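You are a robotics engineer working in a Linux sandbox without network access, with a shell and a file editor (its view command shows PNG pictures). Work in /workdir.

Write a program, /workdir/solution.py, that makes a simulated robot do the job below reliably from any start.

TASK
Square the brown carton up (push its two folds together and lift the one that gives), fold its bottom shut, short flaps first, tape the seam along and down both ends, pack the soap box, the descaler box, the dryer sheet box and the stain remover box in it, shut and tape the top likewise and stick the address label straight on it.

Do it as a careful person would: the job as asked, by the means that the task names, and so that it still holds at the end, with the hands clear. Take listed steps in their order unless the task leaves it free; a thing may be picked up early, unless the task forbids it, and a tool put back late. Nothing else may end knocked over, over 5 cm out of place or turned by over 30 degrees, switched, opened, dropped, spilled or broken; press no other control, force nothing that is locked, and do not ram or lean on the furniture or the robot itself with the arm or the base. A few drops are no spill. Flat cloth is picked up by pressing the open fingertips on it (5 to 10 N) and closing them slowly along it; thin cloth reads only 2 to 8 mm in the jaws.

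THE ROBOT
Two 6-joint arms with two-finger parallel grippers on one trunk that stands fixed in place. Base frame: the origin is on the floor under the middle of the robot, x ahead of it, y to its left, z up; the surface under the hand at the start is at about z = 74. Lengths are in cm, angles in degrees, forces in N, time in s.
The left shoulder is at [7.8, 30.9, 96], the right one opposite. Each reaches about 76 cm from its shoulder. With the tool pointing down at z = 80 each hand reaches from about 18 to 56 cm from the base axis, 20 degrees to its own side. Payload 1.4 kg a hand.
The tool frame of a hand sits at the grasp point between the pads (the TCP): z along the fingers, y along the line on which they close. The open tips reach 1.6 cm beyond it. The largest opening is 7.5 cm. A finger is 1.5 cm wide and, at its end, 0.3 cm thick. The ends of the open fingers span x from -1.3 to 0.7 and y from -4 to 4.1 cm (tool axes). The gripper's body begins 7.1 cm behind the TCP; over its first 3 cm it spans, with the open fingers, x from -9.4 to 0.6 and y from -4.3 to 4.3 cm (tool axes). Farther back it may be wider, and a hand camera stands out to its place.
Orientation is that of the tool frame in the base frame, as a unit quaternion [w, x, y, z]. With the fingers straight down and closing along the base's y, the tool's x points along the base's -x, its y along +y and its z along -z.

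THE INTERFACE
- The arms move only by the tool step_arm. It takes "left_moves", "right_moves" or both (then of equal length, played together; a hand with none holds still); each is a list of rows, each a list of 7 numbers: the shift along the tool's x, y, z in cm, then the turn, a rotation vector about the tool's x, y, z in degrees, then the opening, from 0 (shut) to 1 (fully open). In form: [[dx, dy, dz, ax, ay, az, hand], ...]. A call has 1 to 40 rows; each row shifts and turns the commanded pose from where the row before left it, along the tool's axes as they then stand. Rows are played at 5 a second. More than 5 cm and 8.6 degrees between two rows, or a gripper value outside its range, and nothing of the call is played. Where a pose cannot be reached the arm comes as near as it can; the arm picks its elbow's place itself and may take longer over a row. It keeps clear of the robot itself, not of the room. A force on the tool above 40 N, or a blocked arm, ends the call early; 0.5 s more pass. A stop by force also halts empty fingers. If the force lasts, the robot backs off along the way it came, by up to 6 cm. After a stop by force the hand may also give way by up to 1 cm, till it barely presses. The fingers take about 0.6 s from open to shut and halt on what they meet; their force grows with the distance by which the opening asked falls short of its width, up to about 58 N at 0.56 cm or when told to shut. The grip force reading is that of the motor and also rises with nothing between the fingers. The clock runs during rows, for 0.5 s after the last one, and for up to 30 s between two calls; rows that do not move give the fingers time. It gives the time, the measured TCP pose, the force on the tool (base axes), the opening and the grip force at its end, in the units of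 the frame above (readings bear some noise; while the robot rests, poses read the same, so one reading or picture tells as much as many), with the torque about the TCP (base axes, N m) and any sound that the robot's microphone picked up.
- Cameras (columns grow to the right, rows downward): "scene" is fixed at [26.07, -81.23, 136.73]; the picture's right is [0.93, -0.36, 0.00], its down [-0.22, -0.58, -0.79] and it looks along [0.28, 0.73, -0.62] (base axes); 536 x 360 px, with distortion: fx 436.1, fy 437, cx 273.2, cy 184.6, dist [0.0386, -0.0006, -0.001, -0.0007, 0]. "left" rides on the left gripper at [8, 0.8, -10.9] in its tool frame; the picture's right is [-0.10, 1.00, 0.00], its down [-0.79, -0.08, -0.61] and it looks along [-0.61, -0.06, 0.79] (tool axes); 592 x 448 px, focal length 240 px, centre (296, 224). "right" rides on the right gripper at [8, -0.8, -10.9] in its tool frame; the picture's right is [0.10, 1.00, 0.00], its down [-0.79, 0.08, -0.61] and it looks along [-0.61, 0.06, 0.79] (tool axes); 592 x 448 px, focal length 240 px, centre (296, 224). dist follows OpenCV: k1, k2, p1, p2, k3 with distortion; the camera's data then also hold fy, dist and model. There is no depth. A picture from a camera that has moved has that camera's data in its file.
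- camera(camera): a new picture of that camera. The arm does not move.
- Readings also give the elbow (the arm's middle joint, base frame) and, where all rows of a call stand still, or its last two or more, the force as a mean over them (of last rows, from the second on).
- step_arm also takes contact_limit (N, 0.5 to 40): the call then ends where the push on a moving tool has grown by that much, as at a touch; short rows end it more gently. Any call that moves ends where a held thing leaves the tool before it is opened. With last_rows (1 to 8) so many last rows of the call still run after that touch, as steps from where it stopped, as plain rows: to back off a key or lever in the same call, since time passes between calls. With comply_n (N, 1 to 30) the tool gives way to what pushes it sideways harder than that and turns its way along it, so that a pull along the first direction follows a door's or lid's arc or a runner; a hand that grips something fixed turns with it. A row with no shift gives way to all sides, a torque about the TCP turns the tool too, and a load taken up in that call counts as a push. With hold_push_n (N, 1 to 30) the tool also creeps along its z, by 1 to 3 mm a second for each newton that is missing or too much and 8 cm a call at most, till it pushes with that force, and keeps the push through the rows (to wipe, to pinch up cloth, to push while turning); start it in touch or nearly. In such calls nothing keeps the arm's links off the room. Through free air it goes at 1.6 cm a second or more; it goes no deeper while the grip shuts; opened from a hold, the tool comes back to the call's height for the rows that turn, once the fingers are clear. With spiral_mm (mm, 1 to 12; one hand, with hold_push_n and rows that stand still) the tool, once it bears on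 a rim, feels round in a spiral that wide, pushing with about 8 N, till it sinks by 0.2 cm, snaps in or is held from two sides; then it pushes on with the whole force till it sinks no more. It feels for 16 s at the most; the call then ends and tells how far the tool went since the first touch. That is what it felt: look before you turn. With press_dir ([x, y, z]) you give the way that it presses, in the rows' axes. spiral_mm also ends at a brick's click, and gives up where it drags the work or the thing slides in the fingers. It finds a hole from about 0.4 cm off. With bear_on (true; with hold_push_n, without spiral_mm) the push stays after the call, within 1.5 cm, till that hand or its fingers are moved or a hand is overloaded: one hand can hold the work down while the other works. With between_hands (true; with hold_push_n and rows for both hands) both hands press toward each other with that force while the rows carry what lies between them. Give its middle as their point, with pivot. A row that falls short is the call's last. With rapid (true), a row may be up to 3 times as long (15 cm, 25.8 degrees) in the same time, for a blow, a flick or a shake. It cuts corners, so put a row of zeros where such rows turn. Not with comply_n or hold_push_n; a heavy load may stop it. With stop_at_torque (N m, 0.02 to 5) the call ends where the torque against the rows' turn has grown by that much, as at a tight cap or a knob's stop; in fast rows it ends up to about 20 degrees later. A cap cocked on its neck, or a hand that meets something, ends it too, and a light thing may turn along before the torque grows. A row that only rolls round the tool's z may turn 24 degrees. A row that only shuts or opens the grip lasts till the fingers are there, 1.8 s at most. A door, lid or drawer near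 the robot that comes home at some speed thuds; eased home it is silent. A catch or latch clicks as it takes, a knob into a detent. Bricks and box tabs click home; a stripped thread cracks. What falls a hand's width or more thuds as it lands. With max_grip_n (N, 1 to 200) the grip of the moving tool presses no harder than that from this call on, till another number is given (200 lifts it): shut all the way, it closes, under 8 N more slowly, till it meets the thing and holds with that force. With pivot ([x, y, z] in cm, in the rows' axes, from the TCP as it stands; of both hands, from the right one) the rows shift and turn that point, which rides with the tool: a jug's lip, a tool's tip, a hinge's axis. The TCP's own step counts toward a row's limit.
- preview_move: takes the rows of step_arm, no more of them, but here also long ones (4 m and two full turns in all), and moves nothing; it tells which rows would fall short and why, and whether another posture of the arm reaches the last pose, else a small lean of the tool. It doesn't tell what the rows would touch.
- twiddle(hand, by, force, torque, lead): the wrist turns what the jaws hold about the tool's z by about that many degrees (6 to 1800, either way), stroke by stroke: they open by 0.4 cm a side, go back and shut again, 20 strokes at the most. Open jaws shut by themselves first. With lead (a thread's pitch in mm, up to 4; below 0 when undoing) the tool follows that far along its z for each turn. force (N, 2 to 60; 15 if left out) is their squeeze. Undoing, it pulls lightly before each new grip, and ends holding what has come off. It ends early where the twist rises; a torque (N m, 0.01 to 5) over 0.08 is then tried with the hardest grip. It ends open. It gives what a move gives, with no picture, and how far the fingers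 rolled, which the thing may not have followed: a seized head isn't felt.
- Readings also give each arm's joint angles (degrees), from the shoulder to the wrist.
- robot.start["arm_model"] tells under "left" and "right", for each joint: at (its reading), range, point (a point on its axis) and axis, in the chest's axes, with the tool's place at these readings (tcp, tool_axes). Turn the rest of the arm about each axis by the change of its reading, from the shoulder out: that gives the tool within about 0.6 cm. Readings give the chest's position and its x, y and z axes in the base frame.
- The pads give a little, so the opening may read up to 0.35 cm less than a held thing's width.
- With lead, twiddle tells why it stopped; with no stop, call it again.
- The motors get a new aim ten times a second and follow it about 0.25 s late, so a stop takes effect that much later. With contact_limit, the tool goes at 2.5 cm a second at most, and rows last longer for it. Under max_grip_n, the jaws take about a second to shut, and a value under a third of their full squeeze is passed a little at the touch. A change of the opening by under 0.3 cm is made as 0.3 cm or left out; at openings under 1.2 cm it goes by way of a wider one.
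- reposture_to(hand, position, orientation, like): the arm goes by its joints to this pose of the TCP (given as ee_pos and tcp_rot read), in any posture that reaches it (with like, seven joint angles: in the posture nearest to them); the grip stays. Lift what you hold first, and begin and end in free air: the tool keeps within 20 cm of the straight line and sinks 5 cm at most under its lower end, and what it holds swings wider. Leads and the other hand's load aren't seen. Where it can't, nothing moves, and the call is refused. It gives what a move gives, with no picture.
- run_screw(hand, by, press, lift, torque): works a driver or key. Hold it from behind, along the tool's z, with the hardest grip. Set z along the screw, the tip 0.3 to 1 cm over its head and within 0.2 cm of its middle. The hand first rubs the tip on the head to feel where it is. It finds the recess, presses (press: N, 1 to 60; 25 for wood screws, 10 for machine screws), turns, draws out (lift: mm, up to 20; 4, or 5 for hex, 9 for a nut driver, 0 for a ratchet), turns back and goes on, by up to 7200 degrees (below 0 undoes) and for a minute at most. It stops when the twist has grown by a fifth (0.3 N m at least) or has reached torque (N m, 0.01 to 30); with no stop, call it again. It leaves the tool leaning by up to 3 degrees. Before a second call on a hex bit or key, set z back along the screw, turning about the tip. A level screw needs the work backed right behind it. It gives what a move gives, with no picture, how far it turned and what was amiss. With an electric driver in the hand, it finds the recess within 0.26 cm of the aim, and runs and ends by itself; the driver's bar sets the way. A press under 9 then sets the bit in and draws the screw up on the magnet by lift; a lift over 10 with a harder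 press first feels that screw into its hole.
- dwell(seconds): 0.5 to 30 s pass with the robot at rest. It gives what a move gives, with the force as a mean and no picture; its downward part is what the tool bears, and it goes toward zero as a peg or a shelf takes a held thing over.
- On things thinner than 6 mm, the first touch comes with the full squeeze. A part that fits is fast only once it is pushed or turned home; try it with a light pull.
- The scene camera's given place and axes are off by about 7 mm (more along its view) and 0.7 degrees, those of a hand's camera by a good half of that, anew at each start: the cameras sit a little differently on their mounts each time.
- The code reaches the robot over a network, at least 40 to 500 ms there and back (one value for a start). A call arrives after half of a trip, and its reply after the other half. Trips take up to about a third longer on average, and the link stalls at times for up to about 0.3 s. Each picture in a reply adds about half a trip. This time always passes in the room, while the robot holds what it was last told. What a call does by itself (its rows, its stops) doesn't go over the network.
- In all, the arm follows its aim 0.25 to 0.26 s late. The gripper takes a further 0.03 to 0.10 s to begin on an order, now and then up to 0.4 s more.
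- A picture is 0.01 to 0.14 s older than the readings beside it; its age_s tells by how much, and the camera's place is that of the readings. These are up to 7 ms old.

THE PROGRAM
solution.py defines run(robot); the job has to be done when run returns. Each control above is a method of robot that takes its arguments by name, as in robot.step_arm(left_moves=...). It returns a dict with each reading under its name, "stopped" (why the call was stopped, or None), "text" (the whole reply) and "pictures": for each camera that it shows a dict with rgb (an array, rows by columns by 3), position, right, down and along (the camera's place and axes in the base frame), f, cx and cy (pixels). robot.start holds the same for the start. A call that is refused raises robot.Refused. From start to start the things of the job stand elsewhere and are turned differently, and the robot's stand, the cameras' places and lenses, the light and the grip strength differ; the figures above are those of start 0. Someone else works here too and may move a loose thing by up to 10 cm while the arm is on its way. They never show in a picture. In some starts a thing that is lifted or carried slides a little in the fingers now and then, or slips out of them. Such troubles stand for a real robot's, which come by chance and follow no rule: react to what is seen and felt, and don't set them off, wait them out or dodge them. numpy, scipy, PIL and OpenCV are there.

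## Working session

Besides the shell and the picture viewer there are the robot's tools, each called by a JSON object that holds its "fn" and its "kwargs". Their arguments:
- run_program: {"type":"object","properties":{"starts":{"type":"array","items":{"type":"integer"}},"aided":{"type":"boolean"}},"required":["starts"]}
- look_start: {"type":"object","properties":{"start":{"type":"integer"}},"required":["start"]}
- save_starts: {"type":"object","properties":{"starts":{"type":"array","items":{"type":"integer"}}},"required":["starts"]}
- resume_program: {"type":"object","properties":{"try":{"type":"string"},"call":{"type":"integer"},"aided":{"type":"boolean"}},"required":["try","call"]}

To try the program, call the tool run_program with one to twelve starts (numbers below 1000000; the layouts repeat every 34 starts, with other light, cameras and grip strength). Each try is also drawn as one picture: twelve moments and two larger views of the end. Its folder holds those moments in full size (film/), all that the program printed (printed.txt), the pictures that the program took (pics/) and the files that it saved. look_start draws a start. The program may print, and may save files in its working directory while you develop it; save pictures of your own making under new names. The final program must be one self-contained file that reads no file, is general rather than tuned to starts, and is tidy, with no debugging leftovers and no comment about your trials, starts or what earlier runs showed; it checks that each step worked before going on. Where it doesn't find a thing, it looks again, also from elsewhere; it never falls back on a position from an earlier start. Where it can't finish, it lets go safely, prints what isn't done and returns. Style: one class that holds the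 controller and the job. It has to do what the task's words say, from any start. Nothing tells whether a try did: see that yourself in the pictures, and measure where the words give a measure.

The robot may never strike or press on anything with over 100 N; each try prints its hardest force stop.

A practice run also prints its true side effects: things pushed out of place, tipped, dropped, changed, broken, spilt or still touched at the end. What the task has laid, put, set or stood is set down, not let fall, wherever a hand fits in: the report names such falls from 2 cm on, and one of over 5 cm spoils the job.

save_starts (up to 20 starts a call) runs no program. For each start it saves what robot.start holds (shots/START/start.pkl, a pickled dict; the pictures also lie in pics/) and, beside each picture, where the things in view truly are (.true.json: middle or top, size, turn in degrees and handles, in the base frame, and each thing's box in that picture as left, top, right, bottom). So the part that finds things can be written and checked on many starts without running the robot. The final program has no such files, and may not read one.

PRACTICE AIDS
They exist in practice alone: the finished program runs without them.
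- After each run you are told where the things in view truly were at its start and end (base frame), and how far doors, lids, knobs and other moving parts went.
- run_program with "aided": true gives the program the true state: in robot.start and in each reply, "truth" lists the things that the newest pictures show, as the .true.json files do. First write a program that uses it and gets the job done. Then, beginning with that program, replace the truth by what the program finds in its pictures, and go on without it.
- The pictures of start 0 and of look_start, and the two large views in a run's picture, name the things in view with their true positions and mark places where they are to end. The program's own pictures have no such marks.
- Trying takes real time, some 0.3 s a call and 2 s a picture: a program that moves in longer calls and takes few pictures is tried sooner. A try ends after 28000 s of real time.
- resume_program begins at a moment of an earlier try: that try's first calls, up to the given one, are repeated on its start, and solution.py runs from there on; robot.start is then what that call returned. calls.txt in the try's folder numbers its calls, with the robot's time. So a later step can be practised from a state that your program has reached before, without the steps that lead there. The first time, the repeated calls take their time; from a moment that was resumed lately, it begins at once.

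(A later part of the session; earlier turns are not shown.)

View /workdir/tmp/m.png

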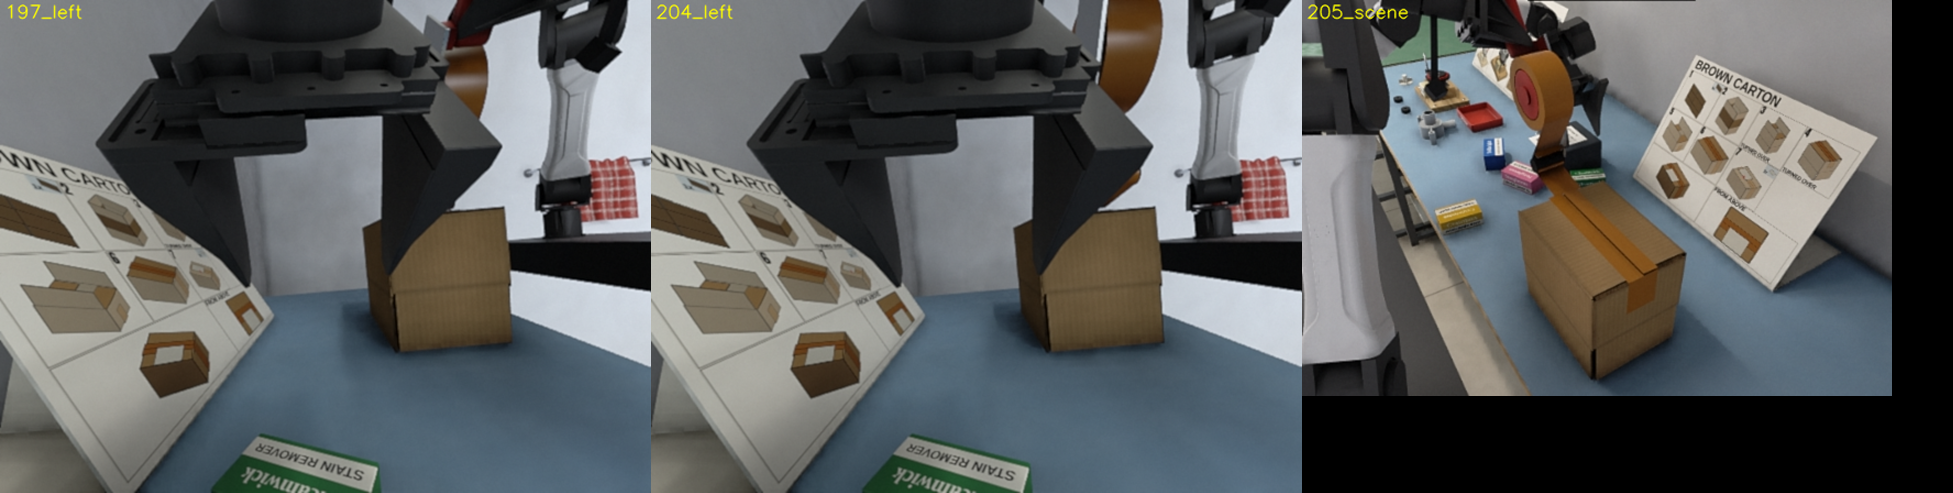

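```bash
cd /workdir; cat solution.py; cat dev/ctl.py; cat dev/kin.py
```

```text
import sys; sys.path.insert(0,'/workdir/dev')
from ctl import *
from tapekin import gunR
GT=A(5.5,0,-2.0); Rg=down(0,20,180); ROL=Rg.T@(A(23.5,-3.3,0)-GT)+TIP; COM=Rg.T@(A(12,1,0)-GT)+TIP; W=4.5
def run(robot):
    c=C(robot,'/workdir/runs/048_start3/a.pkl')
    o=A(41,-17.5,91.9); G=rot(Z,91); U=G[:,0]
    P=lambda x,y,z:o+G@A(x,y,z)
    def gun(p,R,F=A(0,0,0),w=1):
        Fw=Z*W*w; return lean('right',p,R,F+Fw,off=ROL,M=np.cross(R@(COM-ROL),Fw))
    def say():
        if c.quiet: return
        p,R=c.pose('right'); Q=G.T@R@Rg.T
        print(c.n,'roller',G.T@(p+R@ROL-o),'lean %.0f'%np.degrees(np.arctan2(-Q[0,0],-Q[2,0])),'g%.2f'%c.r['right_finger_gap'],c.force('right').round(0),end=''); c.cpose()
        for n,t in c.T.items():
            if 'tape' in n and 'gun' not in n: print(n,t)
    Q=lambda ln:gunR(91,ln)@Rg
    def go(*W,wait=1): c.move(right=[gun(P(u,0,z),Q(ln),U*f-Z*d) for u,z,ln,f,d in W],tip=ROL,step=0.7,wait=wait,log=False); say()
    c.joint(left=(A(56,12,88),down(-85,55),1))
    for w in((10.2,1.3,52,0,3),(11,1.0,54,0,2),(11.6,0.3,55,0,1),(11.5,-1,55,0,0),(11.2,-2.5,55,0,0),(10.9,-4,55,0,0),(10.6,-5.5,55,0,0)): go(w)
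    c.pic('left'); c.save('a')
    for w in((13,-5.5,52,0,0),(15,-5.5,48,0,0),(17,-5.5,45,0,0),(17,-1,40,0,0),(14,5,35,0,0)): go(w)
    c.pic('left'); c.pic('scene')
import sys,os,pickle,json; sys.path.insert(0,'/workdir/dev')
from kin import *
import cv2
np.set_printoptions(precision=1,suppress=True,linewidth=200)
H=('left','right')
TIP=A(-0.3,0,1.6)
def down(yaw=0,tilt=0,roll=0): return rot(Z,yaw)@rot(Y,180-tilt)@rot(Z,roll)
def slerp(R0,R1,t): return R0@Rot.from_rotvec(Rot.from_matrix(R0.T@R1).as_rotvec()*t).as_matrix()
def angle(R0,R1): return np.degrees(Rot.from_matrix(R0.T@R1).magnitude())
KP=A(80,80,80,10,10,10)
def jac(h,q,off=TIP):
    p,R,_=fk(h,q); p=p+R@off; J=np.zeros((6,6))
    for i in range(6):
        d=np.zeros(6); d[i]=1e-3
        p1,R1,_=fk(h,q+d); J[:3,i]=(p1+R1@off-p)/np.radians(1e-3)/100
        J[3:,i]=Rot.from_matrix(R1@R.T).as_rotvec()/np.radians(1e-3)
    return J
def lean(h,p,R,F,off=TIP,M=(0,0,0),cap=30):
    '''tip aim at which the hand, standing at p,R, pushes with F'''
    q=ik(h,p-R@off,R)[0]
    d=np.degrees(jac(h,q,off).T@np.r_[F,np.array(M,float)/100]/KP)
    p1,R1,_=fk(h,q+d*min(1,cap/max(1e-6,np.abs(d).max())))
    return p1+R1@off,R1
def readlog(f):
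    L=[]
    with open(f,'rb') as o:
        while True:
            try: L.append(pickle.load(o))
            except EOFError: return L
class C:
    def __init__(s,robot,load=None):
        s.robot=robot; s.r=robot.start; s.n=0; s.T={}; s.v={}; s.quiet=False; s.world={}
        s.aim={h:(*s.pose(h),1.0) for h in H}
        s.note(s.r)
        if type(robot).__name__=='M': robot.c=s; s.quiet=True
        if load:
            d=pickle.load(open(load,'rb')); s.aim=d['aim']; s.n=d['n']; s.v=d['v']; s.T=d['T']
            if 'left_ee_pos' not in s.r or s.quiet: s.r=d['r']; s.T={**s.T,**d['T']} if s.quiet else s.T
    def save(s,name):
        if s.quiet: return
        r={k:v for k,v in s.r.items() if k!='pictures'}
        pickle.dump(dict(aim=s.aim,n=s.n,v=s.v,T=s.T,r=r),open(f'{name}.pkl','wb')); print('CKPT',name,'call',s.n)
    def note(s,r):
        for t in r.get('truth',[]): s.T[t['name']]=dict(t,n=s.n)
    def call(s,f,**kw):
        r=getattr(s.robot,f)(**kw); s.n+=1; s.note(r)
        if 'left_ee_pos' in r:
            s.r=r
            if not s.quiet:
              with open('log.pkl','ab') as o: pickle.dump((s.n,dict(s.aim),{k:v for k,v in r.items() if k!='pictures'}),o)
        return r
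    def pose(s,h): return A(*s.r[h+'_ee_pos']),quat2R(s.r[h+'_tcp_rot'])
    def tip(s,h): p,R=s.pose(h); return p+R@TIP
    def force(s,h): return A(*s.r[h+'_force'])
    def sync(s,h): s.aim[h]=(*s.pose(h),s.aim[h][2])
    def play(s,P,**kw):
        """P: hand -> list of (p,R,g), one a row"""
        n=len(next(iter(P.values())))
        for h in P:
            m=min(ik(h,p,R)[1] for p,R,g in P[h])
            if m<1: print('  !!',s.n+1,h,'margin %.1f'%m,min((ik(h,p,R) for p,R,g in P[h]),key=lambda a:a[1])[0])
            if m<-15 and not s.quiet: raise RuntimeError('unreachable')
            g=min(trunk_gap(h,p,R) for p,R,_ in P[h]); g2=min(table_gap(h,p,R) for p,R,_ in P[h])
            if min(g,g2)<0.5: print('  !!',s.n+1,h,'trunk %.1f table %.1f'%(g,g2))
        g=min(arm_gap(*[P[h][k] if h in P else s.aim[h] for h in H]) for k in range(n))
        if g<1: print('  !!',s.n+1,'arms %.1f'%g)
        for i in range(0,n,40):
            args={}
            for h in P:
                seq=[s.aim[h]]+P[h][i:i+40]
                args[h+'_moves']=[[*map(float,a[1].T@(b[0]-a[0])),*map(float,np.degrees(Rot.from_matrix(a[1].T@b[1]).as_rotvec())),float(b[2])] for a,b in zip(seq,seq[1:])]
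                s.aim[h]=seq[-1]
            r=s.call('step_arm',**args,**kw)
            extra={k:v for k,v in r.items() if not k.startswith(('left_','right_','chest')) and k not in('t','text','truth','pictures','stopped','arm_model','stops so far') and 'joints allow' not in k}
            if extra: print('  ',str(extra)[:250])
            if r['stopped'] or any('out of reach' in k for k in r):
                print('  STOP',r['stopped'])
                for h in P: s.sync(h)
                return False
        return True
    def move(s,left=None,right=None,step=3,turn=7,wait=0,tip=True,log=True,**kw):
        W={h:(w if isinstance(w,list) else [w]) for h,w in(('left',left),('right',right)) if w is not None}
        off=TIP if tip is True else (A(0,0,0) if tip is False else tip)
        P={h:[] for h in W}; cur={h:(s.aim[h][0]+s.aim[h][1]@off,*s.aim[h][1:]) for h in W}
        for k in range(max(map(len,W.values()))):
            nxt={}
            for h in W:
                w=tuple(W[h][min(k,len(W[h])-1)])+(None,None)
                nxt[h]=tuple(c if a is None else (np.array(a,float) if j<2 else a) for j,(a,c) in enumerate(zip(w,cur[h])))
            n=int(np.ceil(max(max(np.linalg.norm(nxt[h][0]-cur[h][0])/step,angle(cur[h][1],nxt[h][1])/turn,1) for h in W)-1e-6))
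            for h in W:
                for j in range(1,n+1):
                    R=slerp(cur[h][1],nxt[h][1],j/n)
                    P[h].append((cur[h][0]+(nxt[h][0]-cur[h][0])*j/n-R@off,R,cur[h][2]+(nxt[h][2]-cur[h][2])*j/n))
            cur=nxt
        for h in W: P[h]+=[P[h][-1]]*wait
        ok=s.play(P,**kw)
        if log: s.log(*W)
        return ok
    def joint(s,**W):
        """joint-space move to tip poses"""
        Q={}
        for h,w in W.items():
            Q[h]=(ik(h,*s.aim[h][:2])[0],ik(h,np.array(w[0],float)-w[1]@TIP,w[1])[0],w[2] if len(w)>2 else s.aim[h][2])
        n=2
        while True:
            P={h:[(*fk(h,a+(b-a)*j/n)[:2],g) for j in range(n+1)] for h,(a,b,g) in Q.items()}
            if all(np.linalg.norm(a[0]-b[0])<3.5 and angle(a[1],b[1])<7.5 for h in P for a,b in zip(P[h],P[h][1:])): break
            n+=1
        import hand
        for h in P:
            o={x.split()[0] for p,R,g in P[h] for x in hand.clear(h,p+R@TIP,R,g,s.world,1.0)}
            if o: print('  !!',s.n+1,h,o)
        ok=s.play({h:P[h][1:] for h in P}); s.log(*W); return ok
    def log(s,*hs):
        o=f'#{s.n}'
        for h in hs or H:
            p,R=s.pose(h)
            o+=f' {h[0].upper()} tip{s.tip(h)} e{p-s.aim[h][0]} {angle(R,s.aim[h][1]):.0f}d F{s.force(h).round(0)} g{s.r[h+"_finger_gap"]:.2f}'
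        if not s.quiet: print(o)
    def pic(s,c):
        return s.call('camera',camera=c)['pictures'][c]
    def carton(s):
        o=''
        for n,t in sorted(s.T.items()):
            if t['n']==s.n and n.startswith('brown carton'):
                k=''.join(w[0] if w!='bottom' else 'B' for w in n.split()[2:])
                if 'now' in t: o+=f' {k}:{t["now"]:.0f}'
                elif k=='': o+=f' c{t["centre"]} y{t["yaw"]:.0f} t{t["tilt"]}'
                else: o+=f' in{t["top"]} y{t["yaw"]:.0f}'
        if not s.quiet: print('   carton',o)
    def gun(s):
        t=s.T.get('red tape gun',{})
        if not s.quiet: print('   gun',s.n-t.get('n',0),{k:t.get(k) for k in('centre','yaw','tilt','handles','foot_top_z')})
    def cpose(s,show=True):
        """carton centre, axes (u left, v front->back, w bottom->top), shear from the truth"""
        from scipy.optimize import least_squares
        M={'':(0,-7.6,0),'back wall':(0,7.6,0),'left wall':(10.65,0,0),'right wall':(-10.65,0,0)}
        for e,k in(('bottom',-1),('top',1)):
            M.update({f'front {e} flap':(0,-7.5,5.05*k),f'back {e} flap':(0,7.5,5.05*k),f'left {e} flap':(10.6,0,4.7*k),f'right {e} flap':(-10.6,0,4.7*k)})
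        ns=[t['n'] for n,t in s.T.items() if n.startswith('brown carton')]; nn=max(k for k in ns if ns.count(k)>=4)
        a,b=[],[]
        for k,m in M.items():
            t=s.T.get(('brown carton '+k).strip())
            if t and t['n']>=nn: a.append(m); b.append(t['pivot'] if 'flap' in k else t['centre'])
        a,b=np.array(a),np.array(b)
        R0=Rot.align_vectors(b-b.mean(0),a-a.mean(0))[0]
        def res(x):
            q=a.copy(); q[:,0]+=a[:,1]*np.sin(x[6]); q[:,1]*=np.cos(x[6])
            return np.r_[(x[3:6]+Rot.from_rotvec(x[:3]).apply(q)-b).ravel(),x[6]*0.05]
        o=least_squares(res,np.r_[R0.as_rotvec(),b.mean(0),0]); x=o.x; R=Rot.from_rotvec(x[:3]).as_matrix()
        fl=' '.join(''.join(w[0] if w!='bottom' else 'B' for w in n.split()[2:-1])+':%.0f'%t['now'] for n,t in sorted(s.T.items()) if t['n']>=nn and n.endswith('flap') and (abs(t['now'])>2.5))
        if show and not s.quiet: print(f'  C{x[3:6]} y{np.degrees(np.arctan2(R[1,0],R[0,0])):.0f} uz{np.degrees(np.arcsin(R[2,0])):.0f} w{np.degrees(np.arctan2(R[2,2],np.cross(R[:,0],Z)@R[:,2])):.0f} sh{np.degrees(x[6]):.0f} {fl}')
        return x[3:6],R,np.degrees(x[6])
    def spring(s,h):
        """force of the tip on the world, from joint lag"""
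        q=ik(h,*s.pose(h))[0]; d=np.radians(ik(h,*s.aim[h][:2])[0]-q)*KP; J=jac(h,q)[:3]
        W=1/A(1.0,1.5,1.5,0.2,0.1,0.1)
        return np.linalg.lstsq(J.T*W[:,None],d*W,rcond=None)[0]
    def servo(s,W,bias,gain=0.7,**kw):
        """W: hand -> list of (tip,R,g,F[,M]); feed-forward force, carried bias; updates the bias from the last point"""
        a={h:[(lambda l:(l[0]+bias[h],l[1],w[2]))(lean(h,w[0],w[1],w[3],M=w[4] if len(w)>4 else (0,0,0))) for w in W[h]] for h in W}
        ok=s.move(**a,**kw)
        if not s.quiet:
            for h in W: bias[h]=bias[h]+gain*(W[h][-1][0]-s.tip(h))
        return ok
    def fold(s,h,hinge,inward,tool,end,hold=None,r0=5.9,start=0,f=2.5,off=0.5,fmax=12,ease=9.5):
        """push a flap over with the tip. tool(a)->(R,g,side offset); hold(a)->(tip,R,g,M)"""
        o='left' if h=='right' else 'right'; a=start; br=0; bs=0; bo=np.zeros(3); side=np.cross(Z,inward); slow=0; eased=0
        rad=lambda a:inward*np.sin(np.radians(a))+Z*np.cos(np.radians(a))
        while a<end-4:
            t=min(end,a+(10 if a<30 else 18)); n=rad((a+t)/2+90); R,g,sv=tool(t)
            p=hinge+rad(t)*r0-rad(t+90)*off+side*sv
            l=lean(h,p,R,f*n,cap=9); W={h:(l[0]+rad(t)*br+side*bs,l[1],g)}
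            if hold:
                w=hold(t); F=-f*n*A(1,1,0)
                l=lean(o,w[0],w[1],F-Z*2,M=np.cross(p-w[0],F)+w[3]); W[o]=(l[0]+bo,l[1],w[2])
            if not s.move(**W,step=1.2,turn=5,wait=1,log=False): f-=3
            if s.quiet: a=t; continue
            eo=(s.tip(o)-w[0])*A(1,1,0) if hold else 0*X; bo-=0.6*eo
            d=s.tip(h)-hinge-eo; r=np.sqrt(max(1,(d@inward)**2+d[2]**2-off*off)); b=np.degrees(np.arctan2(d@inward,d[2])+np.arctan2(off,r))
            lag=np.radians(t-b)*r0; f=float(np.clip(f+2*lag,0,fmax)); br=float(np.clip(br+0.6*(r0-r),-1.5,1.5)); bs+=0.5*(sv-d@side)
            print(f'#{s.n} t{t:.0f} a{b:.0f} r{r:.1f} s{d@side:.1f} eo{np.linalg.norm(eo):.1f} f{f:.1f}',end=''); s.cpose()
            slow=slow+1 if b<a+3 else 0; a=max(b,start)
            if f>ease and a>30 and a>eased+8:
                eased=a; l=lean(h,hinge+rad(a)*r0-rad(a+90)*off+side*sv,R,2*inward); W[h]=(l[0]+rad(a)*br+side*bs,l[1],g)
                s.move(**W,step=2,wait=2,log=False); f-=2; print('  ease',end=''); s.cpose()
            if slow>=6: print('  stuck'); return False
        return True
import numpy as np
from scipy.spatial.transform import Rotation as Rot
def A(*a): return np.array(a,float)
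def unit(v): v=np.asarray(v,float); return v/np.linalg.norm(v)
def rot(axis,deg): return Rot.from_rotvec(unit(axis)*np.radians(deg)).as_matrix()
X,Y,Z=np.eye(3)
SIDE={'left':1,'right':-1}
LO=A(-148,-88,2,-88,-88,-118); HI=A(148,118,175,88,88,118)
def fk(h,q):
    """q: yaw(left-handed free), shoulder, elbow, pitch, swing, roll (own convention)"""
    q=np.radians(q)
    Rz=rot(Z,np.degrees(q[0]))
    r=2+26.4*np.sin(q[1]); z=96+26.4*np.cos(q[1]); el=A(r,0,z)
    a=q[1]+q[2]
    r+=24.5*np.sin(a)-6*np.cos(a); z+=24.5*np.cos(a)+6*np.sin(a); j4=A(r,0,z)
    a+=q[3]
    r+=7.4*np.sin(a); z+=7.4*np.cos(a)
    R=rot(Y,np.degrees(a))@rot(X,np.degrees(q[4]))@rot(Z,np.degrees(q[5]))
    w=A(r,0,z)
    b=A(6,30*SIDE[h],0)
    return b+Rz@(w+R@A(4.4,0,16.62)),Rz@R,[b+Rz@v for v in (el,j4,w)]
def ik(h,p,R):
    w=p-R@A(4.4,0,16.62)-A(6,30*SIDE[h],96)
    q0=np.degrees(np.arctan2(w[1],w[0]))
    M=rot(Z,-q0)@R
    a=np.arctan2(M[0,2],M[2,2])
    if a<-np.pi/2: a+=2*np.pi
    q4=-np.degrees(np.arcsin(np.clip(M[1,2],-1,1)))
    q5=np.degrees(np.arctan2(M[1,0],M[1,1]))
    r=np.hypot(w[0],w[1])-2-7.4*np.sin(a); z=w[2]-7.4*np.cos(a)
    d=np.hypot(r,z); L1=26.4; L2=np.hypot(24.5,6)
    c=(d*d-L1*L1-L2*L2)/(2*L1*L2)
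    over=max(0,d-(L1+L2))
    e=np.arccos(np.clip(c,-1,1))
    q1=np.arctan2(r,z)-np.arctan2(L2*np.sin(e),L1+L2*np.cos(e))
    q2=e+np.arctan2(6,24.5)
    q=A(q0,np.degrees(q1),np.degrees(q2),np.degrees(a-q1-q2),q4,q5)
    lo=LO.copy(); lo[2]=25
    m=min((q-lo).min(),(HI-q).min())-over*5
    return q,m
HULL=A((-0.3,0,1,1),(-2.3,0,-3.5,2.5),(-2,2.5,-8.5,2.3),(-2,-2.5,-8.5,2.3),(-7,2.5,-8.5,2.3),(-7,-2.5,-8.5,2.3),(-4.4,0,-12,3.5),(8,0,-11.5,2.7),(2.5,0,-12.5,2),(-4.4,0,-16.6,4))
def spheres(h,p,R):
    q=ik(h,p,R)[0]; el,j4,w=fk(h,q)[2]
    return np.vstack([p+HULL[:,:3]@R.T,j4,(j4*2+el)/3]),np.r_[HULL[:,3],4,3]
def trunk_gap(h,p,R):
    S,r=spheres(h,p,R)
    return (np.hypot(np.maximum(S[:,0]-15.3,0),np.maximum(np.abs(S[:,2]-88.3)-1,0))-r).min()
def table_gap(h,p,R):
    S,r=spheres(h,p,R); return (S[2:,2]-r[2:]-74).min()
def arm_gap(l,r):
    a,ra=spheres('left',*l[:2]); b,rb=spheres('right',*r[:2])
    return (np.linalg.norm(a[:,None]-b[None],axis=2)-ra[:,None]-rb[None]).min()
def quat2R(q): return Rot.from_quat([q[1],q[2],q[3],q[0]]).as_matrix()
def frame(z,x):
    z=unit(z); x=unit(np.asarray(x,float)-z*np.dot(x,z)); return np.column_stack([x,np.cross(z,x),z])
if __name__=='__main__':
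    import pickle
    for s in [0,5,18]:
        d=pickle.load(open(f'/workdir/shots/{s}/start.pkl','rb'))
        for h in SIDE:
            p=A(*d[h+'_ee_pos']);R=quat2R(d[h+'_tcp_rot'])
            q,m=ik(h,p,R); print(h,q.round(1),d[h+'_joint angles'],(fk(h,q)[0]-p).round(2))
```

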